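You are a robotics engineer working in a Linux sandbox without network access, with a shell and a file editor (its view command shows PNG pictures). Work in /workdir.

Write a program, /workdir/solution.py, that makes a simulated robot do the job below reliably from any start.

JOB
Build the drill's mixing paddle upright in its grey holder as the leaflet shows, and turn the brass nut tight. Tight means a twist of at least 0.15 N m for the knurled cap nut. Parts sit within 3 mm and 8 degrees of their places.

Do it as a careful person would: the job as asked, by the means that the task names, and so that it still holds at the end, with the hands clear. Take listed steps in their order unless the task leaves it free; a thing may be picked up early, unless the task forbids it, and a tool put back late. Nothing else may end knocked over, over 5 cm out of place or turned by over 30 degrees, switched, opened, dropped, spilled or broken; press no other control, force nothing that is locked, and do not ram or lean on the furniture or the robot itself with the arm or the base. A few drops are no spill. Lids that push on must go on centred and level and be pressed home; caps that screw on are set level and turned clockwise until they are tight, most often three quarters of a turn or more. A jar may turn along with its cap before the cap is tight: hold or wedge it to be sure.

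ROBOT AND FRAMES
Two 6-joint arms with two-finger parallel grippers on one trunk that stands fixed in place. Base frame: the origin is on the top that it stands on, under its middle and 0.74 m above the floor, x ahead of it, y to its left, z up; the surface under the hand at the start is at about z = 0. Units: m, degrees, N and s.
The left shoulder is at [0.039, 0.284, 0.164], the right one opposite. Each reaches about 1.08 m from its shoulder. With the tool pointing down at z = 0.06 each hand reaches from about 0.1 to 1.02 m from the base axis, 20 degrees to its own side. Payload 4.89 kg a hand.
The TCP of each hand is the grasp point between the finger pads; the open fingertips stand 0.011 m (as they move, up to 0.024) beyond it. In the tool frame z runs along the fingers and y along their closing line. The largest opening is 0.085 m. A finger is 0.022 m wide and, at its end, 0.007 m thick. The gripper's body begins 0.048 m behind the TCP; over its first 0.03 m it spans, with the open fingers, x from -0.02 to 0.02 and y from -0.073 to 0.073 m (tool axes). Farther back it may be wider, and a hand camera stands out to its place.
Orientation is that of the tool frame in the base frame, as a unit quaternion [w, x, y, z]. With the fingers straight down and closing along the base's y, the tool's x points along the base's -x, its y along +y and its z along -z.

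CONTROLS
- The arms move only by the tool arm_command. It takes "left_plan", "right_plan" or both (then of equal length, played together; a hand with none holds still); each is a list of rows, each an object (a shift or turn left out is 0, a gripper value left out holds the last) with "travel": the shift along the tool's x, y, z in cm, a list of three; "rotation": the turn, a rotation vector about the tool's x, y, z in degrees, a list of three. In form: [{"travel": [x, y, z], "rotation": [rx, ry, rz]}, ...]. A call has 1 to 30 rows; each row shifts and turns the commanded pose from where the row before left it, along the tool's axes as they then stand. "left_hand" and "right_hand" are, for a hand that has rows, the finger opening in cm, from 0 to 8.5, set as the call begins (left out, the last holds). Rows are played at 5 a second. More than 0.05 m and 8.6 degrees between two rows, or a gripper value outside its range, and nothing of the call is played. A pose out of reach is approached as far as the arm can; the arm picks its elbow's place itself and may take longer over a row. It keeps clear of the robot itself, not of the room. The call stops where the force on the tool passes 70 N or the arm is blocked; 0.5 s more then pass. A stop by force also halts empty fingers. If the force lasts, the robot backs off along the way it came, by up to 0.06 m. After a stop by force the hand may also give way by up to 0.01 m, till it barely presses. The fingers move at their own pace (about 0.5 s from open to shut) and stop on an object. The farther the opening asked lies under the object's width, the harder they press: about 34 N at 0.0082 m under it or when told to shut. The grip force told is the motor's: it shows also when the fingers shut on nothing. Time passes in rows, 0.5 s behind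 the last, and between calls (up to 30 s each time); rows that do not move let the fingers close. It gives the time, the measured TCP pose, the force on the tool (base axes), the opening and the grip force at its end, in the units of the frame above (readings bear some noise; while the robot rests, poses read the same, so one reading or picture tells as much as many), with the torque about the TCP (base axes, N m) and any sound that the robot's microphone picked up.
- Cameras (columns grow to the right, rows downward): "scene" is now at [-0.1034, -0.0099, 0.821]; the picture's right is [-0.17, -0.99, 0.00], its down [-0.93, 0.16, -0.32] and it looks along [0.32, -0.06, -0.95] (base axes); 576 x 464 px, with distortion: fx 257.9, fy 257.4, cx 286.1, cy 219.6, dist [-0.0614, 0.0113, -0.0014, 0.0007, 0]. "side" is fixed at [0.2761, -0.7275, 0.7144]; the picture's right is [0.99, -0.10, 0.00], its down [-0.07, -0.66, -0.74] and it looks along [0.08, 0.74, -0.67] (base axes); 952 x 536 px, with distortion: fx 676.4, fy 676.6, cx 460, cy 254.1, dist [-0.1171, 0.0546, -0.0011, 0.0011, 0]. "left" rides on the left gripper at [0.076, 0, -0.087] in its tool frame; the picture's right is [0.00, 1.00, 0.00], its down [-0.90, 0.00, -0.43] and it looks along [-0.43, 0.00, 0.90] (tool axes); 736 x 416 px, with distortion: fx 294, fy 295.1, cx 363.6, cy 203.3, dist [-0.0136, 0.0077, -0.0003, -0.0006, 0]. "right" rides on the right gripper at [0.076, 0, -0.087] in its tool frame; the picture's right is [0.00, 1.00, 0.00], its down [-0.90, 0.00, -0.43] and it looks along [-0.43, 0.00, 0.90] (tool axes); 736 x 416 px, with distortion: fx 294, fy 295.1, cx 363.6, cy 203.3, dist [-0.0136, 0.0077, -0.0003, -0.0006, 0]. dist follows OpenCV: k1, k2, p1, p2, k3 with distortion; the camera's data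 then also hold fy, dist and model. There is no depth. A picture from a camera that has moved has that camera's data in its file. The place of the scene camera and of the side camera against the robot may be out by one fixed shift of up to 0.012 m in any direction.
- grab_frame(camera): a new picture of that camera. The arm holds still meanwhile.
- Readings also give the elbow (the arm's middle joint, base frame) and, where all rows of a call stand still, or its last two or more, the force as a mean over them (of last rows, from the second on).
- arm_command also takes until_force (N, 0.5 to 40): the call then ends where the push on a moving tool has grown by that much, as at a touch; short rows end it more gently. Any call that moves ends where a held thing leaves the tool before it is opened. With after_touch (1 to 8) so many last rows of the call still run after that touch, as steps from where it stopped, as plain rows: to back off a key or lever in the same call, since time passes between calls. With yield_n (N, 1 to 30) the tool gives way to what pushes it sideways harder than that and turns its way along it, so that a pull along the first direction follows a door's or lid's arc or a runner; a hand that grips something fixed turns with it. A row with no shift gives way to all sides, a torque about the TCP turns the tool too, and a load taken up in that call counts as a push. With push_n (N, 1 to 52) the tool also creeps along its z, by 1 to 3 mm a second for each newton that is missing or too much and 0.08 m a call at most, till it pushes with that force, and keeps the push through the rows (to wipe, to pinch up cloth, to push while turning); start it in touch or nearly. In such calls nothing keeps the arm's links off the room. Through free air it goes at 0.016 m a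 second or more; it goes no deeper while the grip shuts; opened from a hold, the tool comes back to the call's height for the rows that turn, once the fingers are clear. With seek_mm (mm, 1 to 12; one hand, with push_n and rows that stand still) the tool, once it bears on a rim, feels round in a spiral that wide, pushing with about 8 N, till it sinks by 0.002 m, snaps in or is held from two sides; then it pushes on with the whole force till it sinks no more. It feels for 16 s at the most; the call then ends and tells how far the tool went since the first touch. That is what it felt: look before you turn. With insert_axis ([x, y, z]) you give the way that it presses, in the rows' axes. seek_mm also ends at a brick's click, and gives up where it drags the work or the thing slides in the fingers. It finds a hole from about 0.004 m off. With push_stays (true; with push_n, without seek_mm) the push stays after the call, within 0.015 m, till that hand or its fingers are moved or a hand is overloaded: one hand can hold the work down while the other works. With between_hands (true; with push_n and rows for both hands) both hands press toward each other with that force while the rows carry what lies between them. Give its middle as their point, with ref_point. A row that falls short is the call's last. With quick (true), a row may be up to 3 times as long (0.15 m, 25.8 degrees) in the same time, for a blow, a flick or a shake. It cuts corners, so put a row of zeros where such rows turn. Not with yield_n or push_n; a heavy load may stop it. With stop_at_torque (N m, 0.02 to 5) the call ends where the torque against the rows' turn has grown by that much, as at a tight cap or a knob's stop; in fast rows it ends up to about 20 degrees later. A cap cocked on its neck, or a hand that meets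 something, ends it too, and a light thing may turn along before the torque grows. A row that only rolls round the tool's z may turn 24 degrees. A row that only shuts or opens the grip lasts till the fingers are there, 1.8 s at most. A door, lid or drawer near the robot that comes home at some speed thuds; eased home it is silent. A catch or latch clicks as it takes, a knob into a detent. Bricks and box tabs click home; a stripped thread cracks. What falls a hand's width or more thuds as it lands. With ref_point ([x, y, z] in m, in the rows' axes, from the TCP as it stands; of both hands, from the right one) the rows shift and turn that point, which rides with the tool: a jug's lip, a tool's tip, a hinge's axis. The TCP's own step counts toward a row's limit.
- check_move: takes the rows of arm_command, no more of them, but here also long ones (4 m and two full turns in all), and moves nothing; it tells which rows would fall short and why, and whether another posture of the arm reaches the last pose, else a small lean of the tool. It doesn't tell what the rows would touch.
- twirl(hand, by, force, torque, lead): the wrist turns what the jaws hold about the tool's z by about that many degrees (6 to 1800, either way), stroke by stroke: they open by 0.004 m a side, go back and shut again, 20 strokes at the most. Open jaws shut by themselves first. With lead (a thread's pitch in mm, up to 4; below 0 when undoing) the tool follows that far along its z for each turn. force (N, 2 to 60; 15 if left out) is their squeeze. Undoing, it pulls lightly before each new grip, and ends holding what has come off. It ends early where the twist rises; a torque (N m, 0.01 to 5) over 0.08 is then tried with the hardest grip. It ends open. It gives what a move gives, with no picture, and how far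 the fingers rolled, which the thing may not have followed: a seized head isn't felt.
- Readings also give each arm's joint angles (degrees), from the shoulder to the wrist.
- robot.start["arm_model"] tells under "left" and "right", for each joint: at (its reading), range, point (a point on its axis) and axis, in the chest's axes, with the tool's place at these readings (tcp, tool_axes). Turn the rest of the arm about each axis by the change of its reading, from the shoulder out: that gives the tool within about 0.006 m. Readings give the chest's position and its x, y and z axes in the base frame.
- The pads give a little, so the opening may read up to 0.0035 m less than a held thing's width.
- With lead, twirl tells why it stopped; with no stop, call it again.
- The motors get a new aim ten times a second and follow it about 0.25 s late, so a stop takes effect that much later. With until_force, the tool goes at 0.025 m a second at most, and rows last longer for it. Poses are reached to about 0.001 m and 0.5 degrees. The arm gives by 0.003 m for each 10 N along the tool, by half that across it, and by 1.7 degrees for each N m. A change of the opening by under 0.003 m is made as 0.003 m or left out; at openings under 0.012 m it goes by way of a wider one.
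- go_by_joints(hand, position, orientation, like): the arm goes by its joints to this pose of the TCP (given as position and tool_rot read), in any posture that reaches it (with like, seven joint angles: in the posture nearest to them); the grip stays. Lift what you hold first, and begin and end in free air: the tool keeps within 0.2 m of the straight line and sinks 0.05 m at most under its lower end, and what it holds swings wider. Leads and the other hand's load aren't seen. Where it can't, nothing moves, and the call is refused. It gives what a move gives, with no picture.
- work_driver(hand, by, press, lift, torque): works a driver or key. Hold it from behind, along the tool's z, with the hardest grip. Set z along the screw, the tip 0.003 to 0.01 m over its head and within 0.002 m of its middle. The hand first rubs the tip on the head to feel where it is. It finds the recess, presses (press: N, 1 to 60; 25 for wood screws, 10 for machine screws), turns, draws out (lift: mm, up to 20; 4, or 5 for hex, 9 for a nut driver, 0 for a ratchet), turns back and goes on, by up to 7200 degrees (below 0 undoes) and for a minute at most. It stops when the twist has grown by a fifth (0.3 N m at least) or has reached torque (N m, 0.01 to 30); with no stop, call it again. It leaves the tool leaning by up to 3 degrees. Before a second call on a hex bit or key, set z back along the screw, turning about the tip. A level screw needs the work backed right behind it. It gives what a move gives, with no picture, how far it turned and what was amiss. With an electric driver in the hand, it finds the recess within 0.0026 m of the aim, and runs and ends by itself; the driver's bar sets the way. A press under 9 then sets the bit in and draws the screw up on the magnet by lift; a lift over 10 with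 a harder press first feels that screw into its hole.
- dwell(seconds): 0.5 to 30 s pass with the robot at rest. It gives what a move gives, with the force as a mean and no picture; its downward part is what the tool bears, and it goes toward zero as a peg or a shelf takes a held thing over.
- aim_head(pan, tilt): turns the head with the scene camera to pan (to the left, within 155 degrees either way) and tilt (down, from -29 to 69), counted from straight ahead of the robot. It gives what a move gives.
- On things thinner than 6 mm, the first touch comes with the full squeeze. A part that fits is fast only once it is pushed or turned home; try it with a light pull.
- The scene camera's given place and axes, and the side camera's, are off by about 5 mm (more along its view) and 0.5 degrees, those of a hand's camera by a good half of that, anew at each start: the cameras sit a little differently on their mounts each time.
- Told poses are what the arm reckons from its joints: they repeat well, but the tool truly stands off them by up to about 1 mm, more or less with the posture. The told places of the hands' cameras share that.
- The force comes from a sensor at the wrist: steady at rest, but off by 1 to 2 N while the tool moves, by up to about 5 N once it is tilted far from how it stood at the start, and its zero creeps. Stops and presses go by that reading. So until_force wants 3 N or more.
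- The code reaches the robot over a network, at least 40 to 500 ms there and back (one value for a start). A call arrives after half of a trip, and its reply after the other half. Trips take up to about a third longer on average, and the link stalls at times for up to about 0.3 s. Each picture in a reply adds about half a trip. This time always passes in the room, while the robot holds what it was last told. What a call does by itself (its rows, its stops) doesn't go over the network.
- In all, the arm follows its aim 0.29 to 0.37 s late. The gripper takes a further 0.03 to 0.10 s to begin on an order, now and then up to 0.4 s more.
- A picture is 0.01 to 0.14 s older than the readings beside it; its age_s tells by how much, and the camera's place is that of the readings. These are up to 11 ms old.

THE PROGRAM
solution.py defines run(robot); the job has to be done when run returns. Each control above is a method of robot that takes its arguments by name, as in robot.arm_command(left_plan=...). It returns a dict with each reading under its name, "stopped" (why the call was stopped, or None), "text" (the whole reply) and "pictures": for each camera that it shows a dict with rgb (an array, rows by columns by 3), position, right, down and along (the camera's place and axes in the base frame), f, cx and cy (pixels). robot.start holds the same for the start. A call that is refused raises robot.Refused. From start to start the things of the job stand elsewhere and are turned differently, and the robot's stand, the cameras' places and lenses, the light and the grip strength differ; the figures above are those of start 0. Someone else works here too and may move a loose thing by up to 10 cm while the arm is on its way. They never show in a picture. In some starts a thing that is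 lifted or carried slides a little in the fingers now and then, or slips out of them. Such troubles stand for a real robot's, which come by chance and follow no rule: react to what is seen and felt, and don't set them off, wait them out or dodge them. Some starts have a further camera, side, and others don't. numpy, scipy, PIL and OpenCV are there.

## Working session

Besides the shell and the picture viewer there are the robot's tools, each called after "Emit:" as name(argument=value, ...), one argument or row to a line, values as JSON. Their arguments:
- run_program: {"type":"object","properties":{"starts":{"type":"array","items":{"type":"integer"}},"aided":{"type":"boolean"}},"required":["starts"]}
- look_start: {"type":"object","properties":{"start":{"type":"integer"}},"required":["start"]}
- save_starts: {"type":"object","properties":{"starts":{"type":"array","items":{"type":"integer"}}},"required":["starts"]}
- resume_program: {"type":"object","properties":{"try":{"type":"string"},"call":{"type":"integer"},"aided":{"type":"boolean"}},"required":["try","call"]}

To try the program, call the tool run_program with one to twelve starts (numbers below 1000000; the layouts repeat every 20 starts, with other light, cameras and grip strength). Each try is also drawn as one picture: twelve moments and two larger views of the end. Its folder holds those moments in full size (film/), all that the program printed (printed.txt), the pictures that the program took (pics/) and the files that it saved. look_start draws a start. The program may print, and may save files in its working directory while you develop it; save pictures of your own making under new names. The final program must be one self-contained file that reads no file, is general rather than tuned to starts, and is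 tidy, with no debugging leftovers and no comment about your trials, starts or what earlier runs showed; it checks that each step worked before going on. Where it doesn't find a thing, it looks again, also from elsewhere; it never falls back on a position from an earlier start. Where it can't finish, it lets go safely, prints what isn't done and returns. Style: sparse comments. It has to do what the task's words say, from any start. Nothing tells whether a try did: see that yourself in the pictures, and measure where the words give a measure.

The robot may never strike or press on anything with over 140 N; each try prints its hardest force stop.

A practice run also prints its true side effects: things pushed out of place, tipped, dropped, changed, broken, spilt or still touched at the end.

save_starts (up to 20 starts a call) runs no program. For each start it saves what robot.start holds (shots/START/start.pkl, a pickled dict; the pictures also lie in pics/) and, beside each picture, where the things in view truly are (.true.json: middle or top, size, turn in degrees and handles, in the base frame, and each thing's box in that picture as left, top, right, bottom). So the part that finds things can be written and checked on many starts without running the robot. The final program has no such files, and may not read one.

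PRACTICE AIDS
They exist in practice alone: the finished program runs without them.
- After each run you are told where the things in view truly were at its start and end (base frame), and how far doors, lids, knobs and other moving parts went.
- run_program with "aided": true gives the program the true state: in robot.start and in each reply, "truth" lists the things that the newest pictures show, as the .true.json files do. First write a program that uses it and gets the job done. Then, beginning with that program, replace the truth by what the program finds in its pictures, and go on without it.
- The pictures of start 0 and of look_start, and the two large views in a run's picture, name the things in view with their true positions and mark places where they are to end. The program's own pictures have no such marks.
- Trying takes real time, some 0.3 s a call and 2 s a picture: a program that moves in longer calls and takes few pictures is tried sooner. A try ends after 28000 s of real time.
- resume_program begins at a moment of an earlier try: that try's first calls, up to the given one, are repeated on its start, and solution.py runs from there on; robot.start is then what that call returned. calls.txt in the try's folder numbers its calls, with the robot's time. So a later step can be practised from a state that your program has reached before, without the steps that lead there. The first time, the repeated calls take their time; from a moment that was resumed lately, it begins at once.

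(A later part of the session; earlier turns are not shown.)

Emit:
run_program(
  starts=[123,160,184,120,125,107,127,148,105,188,176,195],
)

```text
start 123: the program ran to its end; ended at 479 s after 234 calls; force stops 0; side effects: none; picture: runs/033_start123/film.png
truly, at the start (base frame, m): paddle holder middle [0.195, -0.188, 0.019], turned -91.0 degrees; paddle shaft middle [0.225, -0.03, 0.114], turned -90.0 degrees; splash guard middle [0.249, 0.231, 0.017], turned -178.0 degrees; long spacer middle [0.23, 0.045, 0.031], turned -90.0 degrees; six-blade turbine middle [0.109, 0.276, 0.012], turned -175.0 degrees; short spacer middle [0.162, -0.022, 0.018], turned 179.0 degrees; three-blade propeller middle [0.105, 0.077, 0.02], turned -70.0 degrees; knurled cap nut middle [0.079, -0.106, 0.009], turned 99.0 degrees; paddle leaflet middle [0.458, 0.088, 0.133], turned -97.0 degrees
truly, at the end (base frame, m): paddle holder middle [0.195, -0.188, 0.019], turned -91.0 degrees; paddle shaft middle [0.195, -0.187, 0.111], turned -90.0 degrees; splash guard middle [0.194, -0.187, 0.084], turned -178.0 degrees; long spacer middle [0.195, -0.187, 0.118], turned -78.0 degrees; six-blade turbine middle [0.194, -0.187, 0.152], turned 148.0 degrees; short spacer middle [0.194, -0.187, 0.174], turned -152.0 degrees; three-blade propeller middle [0.194, -0.191, 0.196], turned -92.0 degrees; knurled cap nut middle [0.194, -0.187, 0.218], turned 165.0 degrees; paddle parts board middle [0.17, 0.075, 0.02], turned -90.0 degrees; paddle leaflet middle [0.458, 0.088, 0.133], turned -97.0 degrees
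The paddle is built and its nut is tight.

start 160: the program ran to its end; ended at 480 s after 236 calls; force stops 0; side effects: none; picture: runs/033_start160/film.png
truly, at the start (base frame, m): paddle holder middle [0.207, -0.211, 0.019], turned -161.0 degrees; paddle shaft middle [0.225, -0.03, 0.114], turned -90.0 degrees; splash guard middle [0.22, 0.171, 0.019], turned -151.0 degrees; long spacer middle [0.23, 0.045, 0.031], turned -90.0 degrees; six-blade turbine middle [0.084, 0.16, 0.02], turned -172.0 degrees; short spacer middle [0.129, 0.015, 0.018], turned -177.0 degrees; three-blade propeller middle [0.14, 0.066, 0.02], turned 8.0 degrees; knurled cap nut middle [0.153, -0.056, 0.017], turned 77.0 degrees; paddle leaflet middle [0.445, 0.03, 0.133], turned -90.0 degrees
truly, at the end (base frame, m): paddle holder middle [0.207, -0.211, 0.019], turned -161.0 degrees; paddle shaft middle [0.207, -0.21, 0.111], turned -101.0 degrees; splash guard middle [0.207, -0.21, 0.084], turned -146.0 degrees; long spacer middle [0.207, -0.21, 0.118], turned -84.0 degrees; six-blade turbine middle [0.207, -0.21, 0.152], turned -162.0 degrees; short spacer middle [0.207, -0.21, 0.174], turned -179.0 degrees; three-blade propeller middle [0.207, -0.207, 0.196], turned 79.0 degrees; knurled cap nut middle [0.207, -0.21, 0.218], turned 77.0 degrees; paddle leaflet middle [0.445, 0.03, 0.133], turned -90.0 degrees; paddle parts board middle [0.17, 0.075, 0.02], turned -90.0 degrees
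The paddle is built and its nut is tight.

start 184: the program ran to its end; ended at 507 s after 250 calls; force stops 0; side effects: none; picture: runs/033_start184/film.png
truly, at the start (base frame, m): paddle holder middle [0.179, -0.195, 0.019], turned -72.0 degrees; paddle shaft middle [0.225, -0.03, 0.114], turned -90.0 degrees; splash guard middle [0.203, 0.212, 0.019], turned 146.0 degrees; long spacer middle [0.23, 0.045, 0.031], turned -90.0 degrees; six-blade turbine middle [0.041, 0.177, 0.012], turned -147.0 degrees; short spacer middle [0.105, 0.015, 0.018], turned -174.0 degrees; three-blade propeller middle [0.177, 0.086, 0.02], turned 104.0 degrees; knurled cap nut middle [0.171, 0.002, 0.017], turned 100.0 degrees; paddle leaflet middle [0.456, 0.052, 0.133], turned -102.0 degrees
truly, at the end (base frame, m): paddle holder middle [0.179, -0.195, 0.019], turned -72.0 degrees; paddle shaft middle [0.179, -0.195, 0.111], turned -72.0 degrees; splash guard middle [0.178, -0.195, 0.084], turned 149.0 degrees; long spacer middle [0.178, -0.195, 0.118], turned -77.0 degrees; six-blade turbine middle [0.178, -0.195, 0.152], turned -132.0 degrees; short spacer middle [0.178, -0.195, 0.174], turned -151.0 degrees; three-blade propeller middle [0.175, -0.194, 0.196], turned 168.0 degrees; knurled cap nut middle [0.179, -0.195, 0.218], turned 33.0 degrees; paddle parts board middle [0.17, 0.075, 0.02], turned -90.0 degrees; paddle leaflet middle [0.456, 0.052, 0.133], turned -102.0 degrees
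propeller: the fingers missed the propeller; trying again
The paddle is built and its nut is tight.

start 120: the program ran to its end; ended at 507 s after 251 calls; force stops 0; side effects: none; picture: runs/033_start120/film.png
truly, at the start (base frame, m): paddle holder middle [0.207, -0.211, 0.019], turned -161.0 degrees; paddle shaft middle [0.225, -0.03, 0.114], turned -90.0 degrees; splash guard middle [0.22, 0.171, 0.019], turned -151.0 degrees; long spacer middle [0.23, 0.045, 0.031], turned -90.0 degrees; six-blade turbine middle [0.084, 0.16, 0.02], turned -172.0 degrees; short spacer middle [0.129, 0.015, 0.018], turned -177.0 degrees; three-blade propeller middle [0.14, 0.065, 0.02], turned 8.0 degrees; knurled cap nut middle [0.153, -0.056, 0.017], turned 76.0 degrees; paddle leaflet middle [0.445, 0.029, 0.133], turned -90.0 degrees
truly, at the end (base frame, m): paddle holder middle [0.207, -0.211, 0.019], turned -161.0 degrees; paddle shaft middle [0.207, -0.211, 0.111], turned -103.0 degrees; splash guard middle [0.207, -0.211, 0.084], turned -146.0 degrees; long spacer middle [0.207, -0.211, 0.118], turned -98.0 degrees; six-blade turbine middle [0.207, -0.211, 0.152], turned -164.0 degrees; short spacer middle [0.207, -0.211, 0.174], turned 138.0 degrees; three-blade propeller middle [0.207, -0.207, 0.196], turned 77.0 degrees; knurled cap nut middle [0.207, -0.211, 0.218], turned 72.0 degrees; paddle leaflet middle [0.445, 0.029, 0.133], turned -90.0 degrees; paddle parts board middle [0.17, 0.075, 0.02], turned -90.0 degrees
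short spacer: the fingers missed the short spacer; trying again
The paddle is built and its nut is tight.

start 125: the program ran to its end; ended at 463 s after 233 calls; force stops 0; side effects: none; picture: runs/033_start125/film.png
truly, at the start (base frame, m): paddle holder middle [0.145, -0.183, 0.019], turned 19.0 degrees; paddle shaft middle [0.225, -0.03, 0.114], turned -90.0 degrees; splash guard middle [0.254, 0.143, 0.019], turned 93.0 degrees; long spacer middle [0.248, 0.02, 0.031], turned -54.0 degrees; six-blade turbine middle [0.066, 0.27, 0.012], turned 133.0 degrees; short spacer middle [0.111, -0.102, 0.01], turned 163.0 degrees; three-blade propeller middle [0.131, 0.07, 0.02], turned 100.0 degrees; knurled cap nut middle [0.093, 0.017, 0.017], turned -18.0 degrees; paddle leaflet middle [0.459, 0.066, 0.133], turned -97.0 degrees
truly, at the end (base frame, m): paddle holder middle [0.145, -0.183, 0.019], turned 19.0 degrees; paddle shaft middle [0.145, -0.182, 0.111], turned -100.0 degrees; splash guard middle [0.145, -0.183, 0.084], turned 99.0 degrees; long spacer middle [0.145, -0.183, 0.118], turned -81.0 degrees; six-blade turbine middle [0.145, -0.182, 0.152], turned 139.0 degrees; short spacer middle [0.145, -0.183, 0.174], turned 138.0 degrees; three-blade propeller middle [0.143, -0.18, 0.196], turned 140.0 degrees; knurled cap nut middle [0.145, -0.182, 0.218], turned -148.0 degrees; paddle parts board middle [0.17, 0.075, 0.02], turned -90.0 degrees; paddle leaflet middle [0.459, 0.066, 0.133], turned -97.0 degrees
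The paddle is built and its nut is tight.

start 107: the program ran to its end; ended at 471 s after 240 calls; force stops 0; side effects: none; picture: runs/033_start107/film.png
truly, at the start (base frame, m): paddle holder middle [0.198, -0.061, 0.019], turned 150.0 degrees; paddle shaft middle [0.225, 0.07, 0.114], turned -90.0 degrees; splash guard middle [0.249, 0.225, 0.019], turned 101.0 degrees; long spacer middle [0.306, 0.117, 0.023], turned 136.0 degrees; six-blade turbine middle [0.193, 0.331, 0.017], turned -155.0 degrees; short spacer middle [0.165, 0.145, 0.018], turned -90.0 degrees; three-blade propeller middle [0.105, 0.177, 0.02], turned -70.0 degrees; knurled cap nut middle [0.168, 0.101, 0.017], turned -58.0 degrees; paddle leaflet middle [0.446, 0.192, 0.133], turned -90.0 degrees; paddle parts board middle [0.17, 0.175, 0.02], turned -90.0 degrees
truly, at the end (base frame, m): paddle holder middle [0.198, -0.061, 0.019], turned 150.0 degrees; paddle shaft middle [0.198, -0.061, 0.111], turned -89.0 degrees; splash guard middle [0.197, -0.062, 0.084], turned 102.0 degrees; long spacer middle [0.198, -0.062, 0.118], turned 133.0 degrees; six-blade turbine middle [0.198, -0.062, 0.152], turned -150.0 degrees; short spacer middle [0.198, -0.062, 0.174], turned -90.0 degrees; three-blade propeller middle [0.198, -0.065, 0.196], turned -89.0 degrees; knurled cap nut middle [0.198, -0.061, 0.218], turned -119.0 degrees; paddle parts board middle [0.17, 0.175, 0.02], turned -90.0 degrees; paddle leaflet middle [0.446, 0.192, 0.133], turned -90.0 degrees
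The paddle is built and its nut is tight.

start 127: the program ran to its end; ended at 525 s after 280 calls; force stops 0; side effects: none; picture: runs/033_start127/film.png
truly, at the start (base frame, m): paddle holder middle [0.198, -0.061, 0.019], turned 150.0 degrees; paddle shaft middle [0.225, 0.07, 0.114], turned -90.0 degrees; splash guard middle [0.249, 0.225, 0.019], turned 101.0 degrees; long spacer middle [0.306, 0.117, 0.023], turned 136.0 degrees; six-blade turbine middle [0.193, 0.332, 0.017], turned -155.0 degrees; short spacer middle [0.165, 0.145, 0.018], turned -90.0 degrees; three-blade propeller middle [0.105, 0.177, 0.02], turned -70.0 degrees; knurled cap nut middle [0.168, 0.101, 0.017], turned -58.0 degrees; paddle leaflet middle [0.446, 0.192, 0.133], turned -89.0 degrees; paddle parts board middle [0.17, 0.175, 0.02], turned -90.0 degrees
truly, at the end (base frame, m): paddle holder middle [0.198, -0.061, 0.019], turned 150.0 degrees; paddle shaft middle [0.198, -0.061, 0.111], turned -88.0 degrees; splash guard middle [0.198, -0.061, 0.084], turned 96.0 degrees; long spacer middle [0.198, -0.061, 0.118], turned 126.0 degrees; six-blade turbine middle [0.198, -0.061, 0.152], turned 150.0 degrees; short spacer middle [0.197, -0.061, 0.174], turned -98.0 degrees; three-blade propeller middle [0.198, -0.065, 0.196], turned -88.0 degrees; knurled cap nut middle [0.198, -0.061, 0.218], turned -93.0 degrees; paddle parts board middle [0.17, 0.175, 0.02], turned -90.0 degrees; paddle leaflet middle [0.446, 0.192, 0.133], turned -89.0 degrees
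cap nut: the right arm was held up: stopped in row 8 (right hand): the held thing left the tool; the commanded pose is now the measured one; trying again
The paddle is built and its nut is tight.

start 148: the program ran to its end; ended at 559 s after 248 calls; force stops 0; side effects: none; picture: runs/033_start148/film.png
truly, at the start (base frame, m): paddle holder middle [0.19, -0.189, 0.019], turned 100.0 degrees; paddle shaft middle [0.225, -0.03, 0.114], turned -90.0 degrees; splash guard middle [0.21, 0.268, 0.011], turned 2.0 degrees; long spacer middle [0.23, 0.045, 0.031], turned -90.0 degrees; six-blade turbine middle [0.057, 0.154, 0.017], turned 161.0 degrees; short spacer middle [0.167, -0.013, 0.018], turned -91.0 degrees; three-blade propeller middle [0.105, 0.077, 0.02], turned -70.0 degrees; knurled cap nut middle [0.14, 0.023, 0.017], turned 5.0 degrees; paddle leaflet middle [0.454, 0.023, 0.133], turned -95.0 degrees
truly, at the end (base frame, m): paddle holder middle [0.19, -0.189, 0.019], turned 100.0 degrees; paddle shaft middle [0.19, -0.189, 0.111], turned -79.0 degrees; splash guard middle [0.191, -0.189, 0.084], turned -1.0 degrees; long spacer middle [0.191, -0.188, 0.118], turned -95.0 degrees; six-blade turbine middle [0.19, -0.189, 0.152], turned 160.0 degrees; short spacer middle [0.191, -0.189, 0.174], turned -104.0 degrees; three-blade propeller middle [0.193, -0.19, 0.196], turned -20.0 degrees; knurled cap nut middle [0.19, -0.189, 0.218], turned 0.0 degrees; paddle leaflet middle [0.454, 0.023, 0.133], turned -95.0 degrees; paddle parts board middle [0.17, 0.075, 0.02], turned -90.0 degrees
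The paddle is built and its nut is tight.

start 105: the program ran to its end; ended at 511 s after 235 calls; force stops 0; side effects: none; picture: runs/033_start105/film.png
truly, at the start (base frame, m): paddle holder middle [0.145, -0.183, 0.019], turned 19.0 degrees; paddle shaft middle [0.225, -0.03, 0.114], turned -90.0 degrees; splash guard middle [0.254, 0.143, 0.019], turned 93.0 degrees; long spacer middle [0.248, 0.02, 0.031], turned -54.0 degrees; six-blade turbine middle [0.066, 0.27, 0.012], turned 133.0 degrees; short spacer middle [0.111, -0.102, 0.01], turned 163.0 degrees; three-blade propeller middle [0.131, 0.07, 0.02], turned 100.0 degrees; knurled cap nut middle [0.093, 0.017, 0.017], turned -18.0 degrees; paddle leaflet middle [0.459, 0.066, 0.133], turned -97.0 degrees
truly, at the end (base frame, m): paddle holder middle [0.145, -0.183, 0.019], turned 19.0 degrees; paddle shaft middle [0.145, -0.183, 0.111], turned -100.0 degrees; splash guard middle [0.145, -0.183, 0.084], turned 98.0 degrees; long spacer middle [0.145, -0.183, 0.118], turned -71.0 degrees; six-blade turbine middle [0.145, -0.183, 0.152], turned 138.0 degrees; short spacer middle [0.145, -0.183, 0.174], turned 138.0 degrees; three-blade propeller middle [0.143, -0.181, 0.196], turned 140.0 degrees; knurled cap nut middle [0.145, -0.183, 0.218], turned 14.0 degrees; paddle parts board middle [0.17, 0.075, 0.02], turned -90.0 degrees; paddle leaflet middle [0.459, 0.066, 0.133], turned -97.0 degrees
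The paddle is built and its nut is tight.

start 188: the program ran to its end; ended at 479 s after 243 calls; force stops 0; side effects: none; picture: runs/033_start188/film.png
truly, at the start (base frame, m): paddle holder middle [0.19, -0.189, 0.019], turned 100.0 degrees; paddle shaft middle [0.225, -0.03, 0.114], turned -90.0 degrees; splash guard middle [0.209, 0.268, 0.011], turned 2.0 degrees; long spacer middle [0.23, 0.045, 0.031], turned -90.0 degrees; six-blade turbine middle [0.057, 0.154, 0.017], turned 161.0 degrees; short spacer middle [0.167, -0.013, 0.018], turned -91.0 degrees; three-blade propeller middle [0.105, 0.077, 0.02], turned -70.0 degrees; knurled cap nut middle [0.14, 0.023, 0.017], turned 5.0 degrees; paddle leaflet middle [0.454, 0.023, 0.133], turned -95.0 degrees
truly, at the end (base frame, m): paddle holder middle [0.19, -0.189, 0.019], turned 100.0 degrees; paddle shaft middle [0.19, -0.189, 0.111], turned -80.0 degrees; splash guard middle [0.191, -0.189, 0.084], turned -2.0 degrees; long spacer middle [0.19, -0.189, 0.118], turned -96.0 degrees; six-blade turbine middle [0.19, -0.189, 0.152], turned 159.0 degrees; short spacer middle [0.19, -0.189, 0.174], turned -81.0 degrees; three-blade propeller middle [0.194, -0.19, 0.196], turned -20.0 degrees; knurled cap nut middle [0.19, -0.189, 0.218], turned 4.0 degrees; paddle leaflet middle [0.454, 0.023, 0.133], turned -95.0 degrees; paddle parts board middle [0.17, 0.075, 0.02], turned -90.0 degrees
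The paddle is built and its nut is tight.

start 176: the program ran to its end; ended at 469 s after 241 calls; force stops 0; side effects: none; picture: runs/033_start176/film.png
truly, at the start (base frame, m): paddle holder middle [0.167, -0.164, 0.019], turned 10.0 degrees; paddle shaft middle [0.225, -0.03, 0.114], turned -90.0 degrees; splash guard middle [0.221, 0.223, 0.018], turned -107.0 degrees; long spacer middle [0.23, 0.045, 0.031], turned -90.0 degrees; six-blade turbine middle [0.09, 0.224, 0.018], turned -50.0 degrees; short spacer middle [0.08, -0.136, 0.01], turned -82.0 degrees; three-blade propeller middle [0.105, 0.077, 0.02], turned -70.0 degrees; knurled cap nut middle [0.149, -0.031, 0.017], turned -69.0 degrees; paddle leaflet middle [0.411, 0.091, 0.133], turned -89.0 degrees
truly, at the end (base frame, m): paddle holder middle [0.167, -0.164, 0.019], turned 10.0 degrees; paddle shaft middle [0.168, -0.164, 0.111], turned -108.0 degrees; splash guard middle [0.168, -0.164, 0.084], turned -106.0 degrees; long spacer middle [0.168, -0.164, 0.118], turned -75.0 degrees; six-blade turbine middle [0.168, -0.164, 0.152], turned -50.0 degrees; short spacer middle [0.168, -0.164, 0.174], turned -14.0 degrees; three-blade propeller middle [0.166, -0.167, 0.196], turned -108.0 degrees; knurled cap nut middle [0.167, -0.164, 0.218], turned -42.0 degrees; paddle parts board middle [0.17, 0.075, 0.02], turned -90.0 degrees; paddle leaflet middle [0.411, 0.091, 0.133], turned -89.0 degrees
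The paddle is built and its nut is tight.

start 195: the program ran to its end; ended at 540 s after 236 calls; force stops 0; side effects: none; picture: runs/033_start195/film.png
truly, at the start (base frame, m): paddle holder middle [0.224, -0.261, 0.019], turned 167.0 degrees; paddle shaft middle [0.225, -0.08, 0.114], turned -90.0 degrees; splash guard middle [0.26, 0.154, 0.019], turned -91.0 degrees; long spacer middle [0.314, -0.036, 0.023], turned 92.0 degrees; six-blade turbine middle [0.122, 0.215, 0.012], turned -131.0 degrees; short spacer middle [0.167, -0.025, 0.018], turned -149.0 degrees; three-blade propeller middle [0.104, 0.013, 0.02], turned -176.0 degrees; knurled cap nut middle [0.086, -0.175, 0.009], turned 126.0 degrees; paddle leaflet middle [0.458, -0.026, 0.133], turned -85.0 degrees
truly, at the end (base frame, m): paddle holder middle [0.224, -0.261, 0.019], turned 167.0 degrees; paddle shaft middle [0.224, -0.261, 0.111], turned -72.0 degrees; splash guard middle [0.224, -0.261, 0.084], turned -95.0 degrees; long spacer middle [0.224, -0.261, 0.118], turned 77.0 degrees; six-blade turbine middle [0.224, -0.261, 0.152], turned -132.0 degrees; short spacer middle [0.224, -0.261, 0.174], turned 169.0 degrees; three-blade propeller middle [0.226, -0.259, 0.196], turned 49.0 degrees; knurled cap nut middle [0.224, -0.261, 0.218], turned 69.0 degrees; paddle leaflet middle [0.458, -0.026, 0.133], turned -85.0 degrees; paddle parts board middle [0.17, 0.025, 0.02], turned -90.0 degrees
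The paddle is built and its nut is tight.
```

```bash
cd /workdir && python3 ev.py 033; cat runs/033_start127/printed.txt; ls runs/033_start127
```

```text
start105: weigh 0.40
    weigh 3.30
start107: track turbine lost
    search turbine  True c [225.9 343.6  15.4] yaw 14.9 tilt 6.5 | 
    track turbine lost
    search turbine  True c [268.9 360.8  12. ] yaw 20.5 tilt 0.0 | 
    slid short spacer 0.37 [ 0.  -0.   0.1] [ 0. -0. -0.]
    weigh 1.10
    weigh 3.00
start120: short spacer: the fingers missed the short spacer; trying again
    track short spacer lost
    search short spacer  True c [196.7  13.9  18. ] yaw -0.1 tilt 0.0 | 
    weigh 0.30
    weigh 2.50
start123: weigh 0.80
    weigh 3.90
start125: slid splash guard 0.64 [1.5 0.8 4. ] [ 0.3 -0.2 -0. ]
    slid cap nut 0.52 [0.5 0.5 0.4] [0.  5.6 0. ]
    weigh -0.10
    weigh 3.10
start127: GRIP cap nut #194 +6s op 25.6->0.0 from [163.7 104.9  36.7] at [168.   60.2 300.3] thud
    cap nut: the right arm was held up: stopped in row 8 (right hand): the held thing left the tool; the commanded pos
    search cap nut fallen True c [164.9  69.5  17. ] yaw -1.5 tilt 0.0 | 
    weigh 0.20
    weigh 3.50
start148: slid shaft 0.68 [ 0.1  0.3 36.1] [-0.3 -0.  -0. ]
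    seek shaft #43
    seek shaft #45
    slid splash guard 0.72 [1.5 0.3 4.9] [ 0.8 -0.6 -0. ]
    slid turbine 0.61 [-0.5  0.7 -0.8] [ -0.    0.4 -12.2]
    weigh 0.10
    weigh 2.70
start160: weigh 0.90
    weigh 4.20
start176: seek turbine #120
    weigh 0.40
    weigh 3.20
start184: propeller: the fingers missed the propeller; trying again
    track propeller lost
    search propeller  True c [226.1 131.7  20. ] yaw 112.0 tilt 0.0 | 
    weigh 1.10
    weigh 3.60
start188: weigh -0.30
    weigh 2.30
start195: weigh -1.00
    weigh 1.90
cap nut: the right arm was held up: stopped in row 8 (right hand): the held thing left the tool; the commanded pose is now the measured one; trying again
The paddle is built and its nut is tight.
calls.txt
film
film.png
log.pkl
log.txt
pics
printed.txt
solution.py
```

View /workdir/runs/033_start127/film.png

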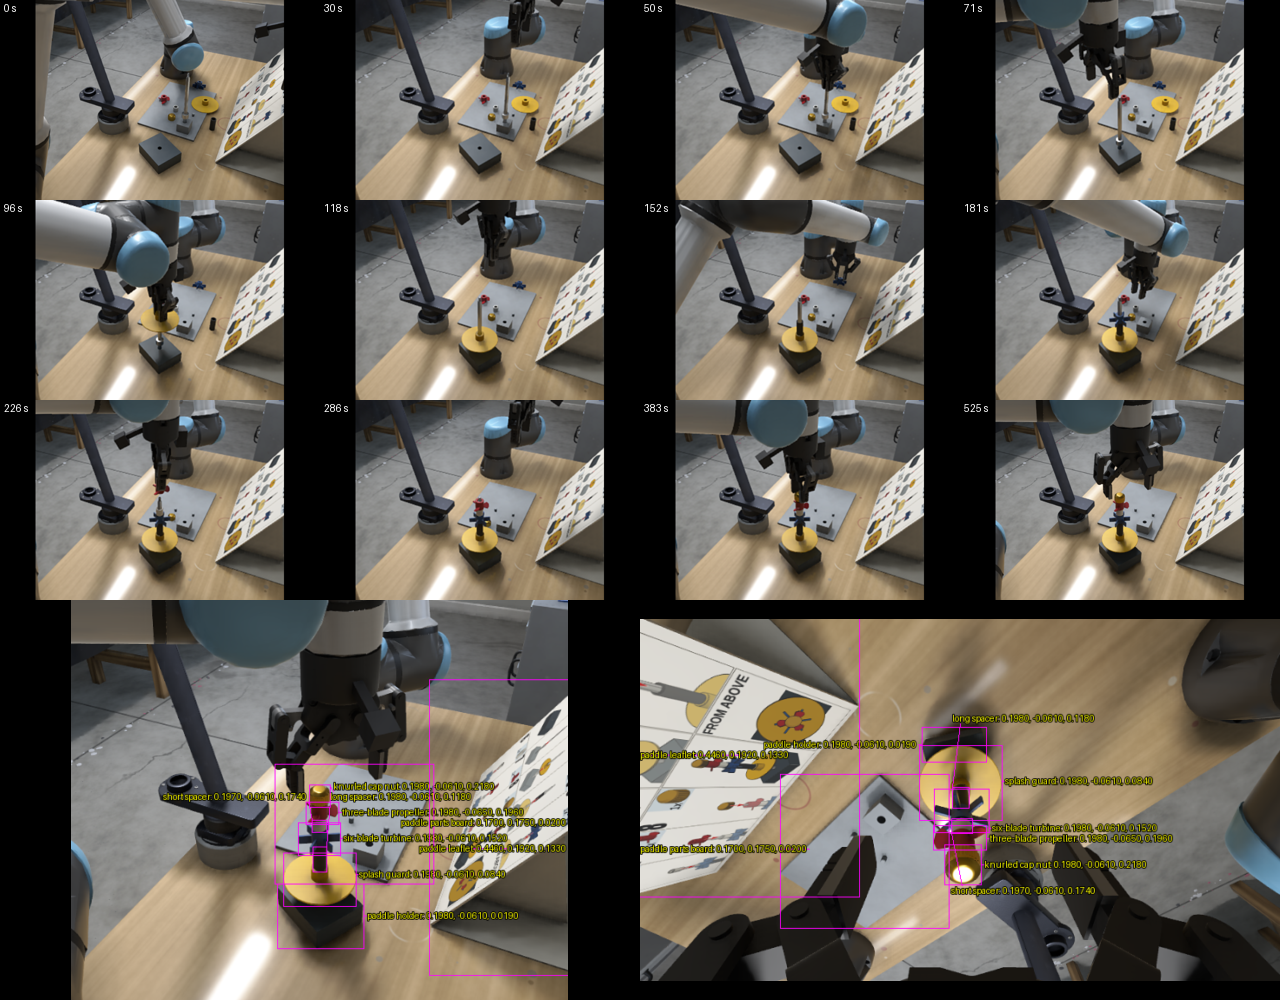

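Emit:
run_program(
  starts=[161,111,144,140,165,174,183,129,35,40,152,198],
)

```text
start 161: the program ran to its end; ended at 486 s after 248 calls; force stops 0; side effects: none; picture: runs/034_start161/film.png
truly, at the start (base frame, m): paddle holder middle [0.2, -0.211, 0.019], turned 135.0 degrees; paddle shaft middle [0.225, -0.03, 0.114], turned -90.0 degrees; splash guard middle [0.197, 0.194, 0.019], turned 135.0 degrees; long spacer middle [0.23, 0.045, 0.031], turned -90.0 degrees; six-blade turbine middle [0.075, 0.177, 0.02], turned 137.0 degrees; short spacer middle [0.166, -0.032, 0.018], turned -156.0 degrees; three-blade propeller middle [0.137, 0.069, 0.02], turned 38.0 degrees; knurled cap nut middle [0.102, -0.063, 0.017], turned -98.0 degrees; paddle leaflet middle [0.414, 0.089, 0.133], turned -89.0 degrees
truly, at the end (base frame, m): paddle holder middle [0.2, -0.211, 0.019], turned 135.0 degrees; paddle shaft middle [0.199, -0.211, 0.111], turned -104.0 degrees; splash guard middle [0.199, -0.211, 0.084], turned 143.0 degrees; long spacer middle [0.199, -0.211, 0.118], turned -102.0 degrees; six-blade turbine middle [0.199, -0.211, 0.152], turned 135.0 degrees; short spacer middle [0.199, -0.211, 0.174], turned -132.0 degrees; three-blade propeller middle [0.202, -0.21, 0.196], turned 16.0 degrees; knurled cap nut middle [0.199, -0.211, 0.218], turned -68.0 degrees; paddle parts board middle [0.17, 0.075, 0.02], turned -90.0 degrees; paddle leaflet middle [0.414, 0.089, 0.133], turned -89.0 degrees
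The paddle is built and its nut is tight.

start 111: the program ran to its end; ended at 593 s after 261 calls; force stops 0; side effects: none; picture: runs/034_start111/film.png
truly, at the start (base frame, m): paddle holder middle [0.19, -0.183, 0.019], turned -101.0 degrees; paddle shaft middle [0.225, -0.03, 0.114], turned -90.0 degrees; splash guard middle [0.238, 0.202, 0.019], turned -123.0 degrees; long spacer middle [0.234, 0.017, 0.031], turned -178.0 degrees; six-blade turbine middle [0.058, 0.183, 0.018], turned -175.0 degrees; short spacer middle [0.163, -0.007, 0.018], turned -138.0 degrees; three-blade propeller middle [0.121, 0.088, 0.02], turned -153.0 degrees; knurled cap nut middle [0.081, -0.156, 0.009], turned -43.0 degrees; paddle leaflet middle [0.454, 0.034, 0.133], turned -93.0 degrees
truly, at the end (base frame, m): paddle holder middle [0.19, -0.183, 0.019], turned -101.0 degrees; paddle shaft middle [0.19, -0.183, 0.111], turned -100.0 degrees; splash guard middle [0.19, -0.183, 0.084], turned -119.0 degrees; long spacer middle [0.189, -0.183, 0.118], turned 135.0 degrees; six-blade turbine middle [0.19, -0.183, 0.152], turned -161.0 degrees; short spacer middle [0.189, -0.183, 0.174], turned -131.0 degrees; three-blade propeller middle [0.189, -0.186, 0.196], turned -101.0 degrees; knurled cap nut middle [0.19, -0.183, 0.218], turned -111.0 degrees; paddle leaflet middle [0.454, 0.034, 0.133], turned -93.0 degrees; paddle parts board middle [0.17, 0.075, 0.02], turned -90.0 degrees
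The paddle is built and its nut is tight.

start 144: the program ran to its end; ended at 523 s after 242 calls; force stops 0; side effects: none; picture: runs/034_start144/film.png
truly, at the start (base frame, m): paddle holder middle [0.179, -0.195, 0.019], turned -72.0 degrees; paddle shaft middle [0.225, -0.03, 0.114], turned -90.0 degrees; splash guard middle [0.203, 0.212, 0.019], turned 146.0 degrees; long spacer middle [0.23, 0.045, 0.031], turned -90.0 degrees; six-blade turbine middle [0.041, 0.177, 0.012], turned -147.0 degrees; short spacer middle [0.105, 0.015, 0.018], turned -174.0 degrees; three-blade propeller middle [0.177, 0.086, 0.02], turned 104.0 degrees; knurled cap nut middle [0.171, 0.002, 0.017], turned 100.0 degrees; paddle leaflet middle [0.456, 0.052, 0.133], turned -102.0 degrees
truly, at the end (base frame, m): paddle holder middle [0.179, -0.195, 0.019], turned -72.0 degrees; paddle shaft middle [0.178, -0.195, 0.111], turned -70.0 degrees; splash guard middle [0.178, -0.195, 0.084], turned 144.0 degrees; long spacer middle [0.178, -0.195, 0.118], turned -85.0 degrees; six-blade turbine middle [0.178, -0.195, 0.152], turned -132.0 degrees; short spacer middle [0.178, -0.195, 0.174], turned -135.0 degrees; three-blade propeller middle [0.18, -0.193, 0.196], turned 50.0 degrees; knurled cap nut middle [0.178, -0.195, 0.218], turned -159.0 degrees; paddle parts board middle [0.17, 0.075, 0.02], turned -90.0 degrees; paddle leaflet middle [0.456, 0.052, 0.133], turned -102.0 degrees
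The paddle is built and its nut is tight.

start 140: the program ran to its end; ended at 451 s after 235 calls; force stops 0; side effects: none; picture: runs/034_start140/film.png
truly, at the start (base frame, m): paddle holder middle [0.207, -0.211, 0.019], turned -161.0 degrees; paddle shaft middle [0.225, -0.03, 0.114], turned -90.0 degrees; splash guard middle [0.22, 0.171, 0.019], turned -151.0 degrees; long spacer middle [0.23, 0.045, 0.031], turned -90.0 degrees; six-blade turbine middle [0.084, 0.16, 0.02], turned -172.0 degrees; short spacer middle [0.129, 0.015, 0.018], turned -177.0 degrees; three-blade propeller middle [0.14, 0.065, 0.02], turned 8.0 degrees; knurled cap nut middle [0.153, -0.056, 0.017], turned 76.0 degrees; paddle leaflet middle [0.445, 0.029, 0.133], turned -90.0 degrees
truly, at the end (base frame, m): paddle holder middle [0.207, -0.211, 0.019], turned -161.0 degrees; paddle shaft middle [0.207, -0.211, 0.111], turned -101.0 degrees; splash guard middle [0.207, -0.211, 0.084], turned -141.0 degrees; long spacer middle [0.207, -0.21, 0.118], turned -74.0 degrees; six-blade turbine middle [0.207, -0.211, 0.152], turned -162.0 degrees; short spacer middle [0.207, -0.211, 0.174], turned -174.0 degrees; three-blade propeller middle [0.207, -0.208, 0.196], turned 80.0 degrees; knurled cap nut middle [0.207, -0.211, 0.218], turned 77.0 degrees; paddle leaflet middle [0.445, 0.029, 0.133], turned -90.0 degrees; paddle parts board middle [0.17, 0.075, 0.02], turned -90.0 degrees
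The paddle is built and its nut is tight.

start 165: the program ran to its end; ended at 467 s after 231 calls; force stops 0; side effects: none; picture: runs/034_start165/film.png
truly, at the start (base frame, m): paddle holder middle [0.145, -0.183, 0.019], turned 19.0 degrees; paddle shaft middle [0.225, -0.03, 0.114], turned -90.0 degrees; splash guard middle [0.254, 0.143, 0.019], turned 93.0 degrees; long spacer middle [0.248, 0.02, 0.031], turned -54.0 degrees; six-blade turbine middle [0.066, 0.27, 0.012], turned 133.0 degrees; short spacer middle [0.111, -0.102, 0.01], turned 163.0 degrees; three-blade propeller middle [0.131, 0.07, 0.02], turned 100.0 degrees; knurled cap nut middle [0.093, 0.017, 0.017], turned -18.0 degrees; paddle leaflet middle [0.459, 0.066, 0.133], turned -97.0 degrees
truly, at the end (base frame, m): paddle holder middle [0.145, -0.183, 0.019], turned 19.0 degrees; paddle shaft middle [0.146, -0.182, 0.111], turned -99.0 degrees; splash guard middle [0.146, -0.183, 0.084], turned 99.0 degrees; long spacer middle [0.146, -0.182, 0.118], turned -59.0 degrees; six-blade turbine middle [0.146, -0.182, 0.152], turned 140.0 degrees; short spacer middle [0.146, -0.182, 0.174], turned 140.0 degrees; three-blade propeller middle [0.143, -0.18, 0.196], turned 140.0 degrees; knurled cap nut middle [0.145, -0.182, 0.218], turned 22.0 degrees; paddle parts board middle [0.17, 0.075, 0.02], turned -90.0 degrees; paddle leaflet middle [0.459, 0.066, 0.133], turned -97.0 degrees
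The paddle is built and its nut is tight.

start 174: the program ran to its end; ended at 495 s after 247 calls; force stops 0; side effects: none; picture: runs/034_start174/film.png
truly, at the start (base frame, m): paddle holder middle [0.224, -0.19, 0.019], turned -28.0 degrees; paddle shaft middle [0.225, -0.03, 0.114], turned -90.0 degrees; splash guard middle [0.24, 0.139, 0.019], turned 20.0 degrees; long spacer middle [0.264, 0.017, 0.031], turned -162.0 degrees; six-blade turbine middle [0.074, 0.169, 0.02], turned -78.0 degrees; short spacer middle [0.158, -0.005, 0.018], turned -166.0 degrees; three-blade propeller middle [0.095, 0.077, 0.02], turned -94.0 degrees; knurled cap nut middle [0.151, -0.058, 0.017], turned -118.0 degrees; paddle leaflet middle [0.459, 0.029, 0.133], turned -94.0 degrees
truly, at the end (base frame, m): paddle holder middle [0.224, -0.19, 0.019], turned -28.0 degrees; paddle shaft middle [0.224, -0.19, 0.111], turned -88.0 degrees; splash guard middle [0.224, -0.191, 0.084], turned 24.0 degrees; long spacer middle [0.223, -0.191, 0.118], turned -178.0 degrees; six-blade turbine middle [0.224, -0.191, 0.152], turned -88.0 degrees; short spacer middle [0.223, -0.191, 0.174], turned 177.0 degrees; three-blade propeller middle [0.221, -0.192, 0.196], turned -148.0 degrees; knurled cap nut middle [0.224, -0.191, 0.218], turned -116.0 degrees; paddle leaflet middle [0.459, 0.029, 0.133], turned -94.0 degrees; paddle parts board middle [0.17, 0.075, 0.02], turned -90.0 degrees
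The paddle is built and its nut is tight.

start 183: the program ran to its end; ended at 469 s after 232 calls; force stops 0; side effects: none; picture: runs/034_start183/film.png
truly, at the start (base frame, m): paddle holder middle [0.195, -0.188, 0.019], turned -91.0 degrees; paddle shaft middle [0.225, -0.03, 0.114], turned -90.0 degrees; splash guard middle [0.249, 0.231, 0.017], turned -178.0 degrees; long spacer middle [0.23, 0.045, 0.031], turned -90.0 degrees; six-blade turbine middle [0.109, 0.276, 0.012], turned -175.0 degrees; short spacer middle [0.162, -0.022, 0.018], turned 179.0 degrees; three-blade propeller middle [0.105, 0.077, 0.02], turned -70.0 degrees; knurled cap nut middle [0.079, -0.106, 0.009], turned 99.0 degrees; paddle leaflet middle [0.458, 0.088, 0.133], turned -97.0 degrees
truly, at the end (base frame, m): paddle holder middle [0.194, -0.188, 0.019], turned -91.0 degrees; paddle shaft middle [0.194, -0.187, 0.111], turned -90.0 degrees; splash guard middle [0.195, -0.187, 0.084], turned -179.0 degrees; long spacer middle [0.194, -0.187, 0.118], turned -89.0 degrees; six-blade turbine middle [0.194, -0.187, 0.152], turned 149.0 degrees; short spacer middle [0.194, -0.187, 0.174], turned -155.0 degrees; three-blade propeller middle [0.194, -0.191, 0.196], turned -90.0 degrees; knurled cap nut middle [0.194, -0.187, 0.218], turned 107.0 degrees; paddle parts board middle [0.17, 0.075, 0.02], turned -90.0 degrees; paddle leaflet middle [0.458, 0.088, 0.133], turned -97.0 degrees
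The paddle is built and its nut is tight.

start 129: the program ran to its end; ended at 452 s after 238 calls; force stops 0; side effects: none; picture: runs/034_start129/film.png
truly, at the start (base frame, m): paddle holder middle [0.141, -0.137, 0.019], turned 42.0 degrees; paddle shaft middle [0.225, 0.02, 0.114], turned -90.0 degrees; splash guard middle [0.211, 0.257, 0.019], turned 15.0 degrees; long spacer middle [0.23, 0.095, 0.031], turned -90.0 degrees; six-blade turbine middle [0.061, 0.275, 0.017], turned 171.0 degrees; short spacer middle [0.159, -0.009, 0.018], turned 131.0 degrees; three-blade propeller middle [0.148, 0.124, 0.02], turned -105.0 degrees; knurled cap nut middle [0.166, 0.04, 0.017], turned -164.0 degrees; paddle leaflet middle [0.412, 0.11, 0.133], turned -91.0 degrees; paddle parts board middle [0.17, 0.125, 0.02], turned -90.0 degrees
truly, at the end (base frame, m): paddle holder middle [0.141, -0.137, 0.019], turned 42.0 degrees; paddle shaft middle [0.141, -0.137, 0.111], turned -76.0 degrees; splash guard middle [0.141, -0.137, 0.084], turned 11.0 degrees; long spacer middle [0.141, -0.137, 0.118], turned -79.0 degrees; six-blade turbine middle [0.141, -0.137, 0.152], turned 162.0 degrees; short spacer middle [0.141, -0.137, 0.174], turned 144.0 degrees; three-blade propeller middle [0.142, -0.141, 0.196], turned -76.0 degrees; knurled cap nut middle [0.141, -0.137, 0.218], turned 112.0 degrees; paddle parts board middle [0.17, 0.125, 0.02], turned -90.0 degrees; paddle leaflet middle [0.412, 0.11, 0.133], turned -91.0 degrees
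The paddle is built and its nut is tight.

start 35: the program ran to its end; ended at 533 s after 239 calls; force stops 0; side effects: none; picture: runs/034_start35/film.png
truly, at the start (base frame, m): paddle holder middle [0.224, -0.261, 0.019], turned 167.0 degrees; paddle shaft middle [0.225, -0.08, 0.114], turned -90.0 degrees; splash guard middle [0.26, 0.154, 0.019], turned -90.0 degrees; long spacer middle [0.315, -0.036, 0.023], turned 92.0 degrees; six-blade turbine middle [0.122, 0.215, 0.012], turned -131.0 degrees; short spacer middle [0.167, -0.025, 0.018], turned -149.0 degrees; three-blade propeller middle [0.104, 0.013, 0.02], turned -176.0 degrees; knurled cap nut middle [0.086, -0.174, 0.009], turned 126.0 degrees; paddle leaflet middle [0.458, -0.026, 0.133], turned -85.0 degrees
truly, at the end (base frame, m): paddle holder middle [0.224, -0.261, 0.019], turned 167.0 degrees; paddle shaft middle [0.224, -0.261, 0.111], turned -72.0 degrees; splash guard middle [0.224, -0.261, 0.084], turned -102.0 degrees; long spacer middle [0.224, -0.261, 0.118], turned 102.0 degrees; six-blade turbine middle [0.224, -0.261, 0.152], turned -132.0 degrees; short spacer middle [0.224, -0.261, 0.174], turned 171.0 degrees; three-blade propeller middle [0.227, -0.258, 0.196], turned 48.0 degrees; knurled cap nut middle [0.224, -0.261, 0.218], turned 67.0 degrees; paddle leaflet middle [0.458, -0.026, 0.133], turned -85.0 degrees; paddle parts board middle [0.17, 0.025, 0.02], turned -90.0 degrees
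The paddle is built and its nut is tight.

start 40: the program ran to its end; ended at 457 s after 237 calls; force stops 0; side effects: none; picture: runs/034_start40/film.png
truly, at the start (base frame, m): paddle holder middle [0.207, -0.211, 0.019], turned -161.0 degrees; paddle shaft middle [0.225, -0.03, 0.114], turned -90.0 degrees; splash guard middle [0.22, 0.171, 0.019], turned -151.0 degrees; long spacer middle [0.23, 0.045, 0.031], turned -90.0 degrees; six-blade turbine middle [0.084, 0.16, 0.02], turned -172.0 degrees; short spacer middle [0.129, 0.015, 0.018], turned -177.0 degrees; three-blade propeller middle [0.14, 0.065, 0.02], turned 8.0 degrees; knurled cap nut middle [0.153, -0.056, 0.017], turned 76.0 degrees; paddle leaflet middle [0.445, 0.029, 0.133], turned -90.0 degrees
truly, at the end (base frame, m): paddle holder middle [0.207, -0.211, 0.019], turned -161.0 degrees; paddle shaft middle [0.207, -0.211, 0.111], turned -100.0 degrees; splash guard middle [0.207, -0.211, 0.084], turned -142.0 degrees; long spacer middle [0.207, -0.211, 0.118], turned -94.0 degrees; six-blade turbine middle [0.207, -0.211, 0.152], turned -162.0 degrees; short spacer middle [0.207, -0.211, 0.174], turned -172.0 degrees; three-blade propeller middle [0.207, -0.208, 0.196], turned 80.0 degrees; knurled cap nut middle [0.207, -0.211, 0.218], turned 78.0 degrees; paddle leaflet middle [0.445, 0.029, 0.133], turned -90.0 degrees; paddle parts board middle [0.17, 0.075, 0.02], turned -90.0 degrees
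The paddle is built and its nut is tight.

start 152: the program ran to its end; ended at 463 s after 241 calls; force stops 0; side effects: none; picture: runs/034_start152/film.png
truly, at the start (base frame, m): paddle holder middle [0.208, -0.154, 0.019], turned -117.0 degrees; paddle shaft middle [0.225, -0.03, 0.114], turned -90.0 degrees; splash guard middle [0.236, 0.173, 0.019], turned -120.0 degrees; long spacer middle [0.223, 0.018, 0.031], turned 85.0 degrees; six-blade turbine middle [0.098, 0.198, 0.02], turned 93.0 degrees; short spacer middle [0.123, -0.148, 0.01], turned -6.0 degrees; three-blade propeller middle [0.105, 0.077, 0.02], turned -70.0 degrees; knurled cap nut middle [0.103, 0.019, 0.017], turned 26.0 degrees; paddle leaflet middle [0.455, 0.053, 0.133], turned -79.0 degrees
truly, at the end (base frame, m): paddle holder middle [0.208, -0.154, 0.019], turned -117.0 degrees; paddle shaft middle [0.208, -0.154, 0.111], turned -116.0 degrees; splash guard middle [0.208, -0.154, 0.084], turned -113.0 degrees; long spacer middle [0.208, -0.154, 0.118], turned 70.0 degrees; six-blade turbine middle [0.208, -0.154, 0.152], turned 63.0 degrees; short spacer middle [0.208, -0.154, 0.174], turned 73.0 degrees; three-blade propeller middle [0.206, -0.157, 0.196], turned -117.0 degrees; knurled cap nut middle [0.208, -0.154, 0.218], turned 27.0 degrees; paddle leaflet middle [0.455, 0.053, 0.133], turned -79.0 degrees; paddle parts board middle [0.17, 0.075, 0.02], turned -90.0 degrees
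The paddle is built and its nut is tight.

start 198: the program ran to its end; ended at 486 s after 234 calls; force stops 0; side effects: none; picture: runs/034_start198/film.png
truly, at the start (base frame, m): paddle holder middle [0.215, -0.172, 0.019], turned -12.0 degrees; paddle shaft middle [0.225, -0.03, 0.114], turned -90.0 degrees; splash guard middle [0.226, 0.217, 0.019], turned -156.0 degrees; long spacer middle [0.242, 0.007, 0.031], turned -171.0 degrees; six-blade turbine middle [0.078, 0.178, 0.02], turned -23.0 degrees; short spacer middle [0.071, -0.137, 0.01], turned -81.0 degrees; three-blade propeller middle [0.105, 0.077, 0.02], turned -70.0 degrees; knurled cap nut middle [0.176, -0.002, 0.017], turned 29.0 degrees; paddle leaflet middle [0.452, 0.04, 0.133], turned -78.0 degrees
truly, at the end (base frame, m): paddle holder middle [0.215, -0.172, 0.019], turned -12.0 degrees; paddle shaft middle [0.215, -0.172, 0.111], turned -71.0 degrees; splash guard middle [0.216, -0.172, 0.084], turned -163.0 degrees; long spacer middle [0.216, -0.172, 0.118], turned 164.0 degrees; six-blade turbine middle [0.215, -0.172, 0.152], turned -12.0 degrees; short spacer middle [0.215, -0.172, 0.174], turned -90.0 degrees; three-blade propeller middle [0.218, -0.172, 0.196], turned -10.0 degrees; knurled cap nut middle [0.215, -0.172, 0.218], turned -37.0 degrees; paddle leaflet middle [0.452, 0.04, 0.133], turned -78.0 degrees; paddle parts board middle [0.17, 0.075, 0.02], turned -90.0 degrees
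The paddle is built and its nut is tight.
```

```bash
cd /workdir && python3 ev.py 034
```

```text
start35: weigh 0.30
    weigh 3.00
start40: slid short spacer 0.37 [0.3 0.2 0.3] [ 0.3 -0.2 -0. ]
    weigh -0.00
    weigh 2.80
start111: track turbine lost
    search turbine  True c [ 22.2 228.2  12. ] yaw 19.9 tilt 0.0 | 
    track turbine lost
    search turbine  False  | 
    search turbine fallen True c [ 18.3 236.6  12. ] yaw 20.2 tilt 0.0 | 
    weigh -0.40
    weigh 3.00
start129: weigh 0.90
    weigh 3.40
start140: weigh 0.40
    weigh 3.00
start144: slid short spacer 0.39 [ 0.1 -0.2  0.1] [ 0.1 -0.2 -0. ]
    weigh 2.00
    weigh 4.00
start152: slid short spacer 0.60 [-2.4  0.1  3.3] [-0.5 -0.7  0. ]
    seek short spacer #147
    weigh 0.60
    weigh 3.10
start161: weigh -0.00
    weigh 3.10
start165: weigh 0.60
    weigh 3.10
start174: weigh 0.90
    weigh 4.60
start183: weigh 0.60
    weigh 3.50
start198: weigh 1.60
    weigh 4.20
```

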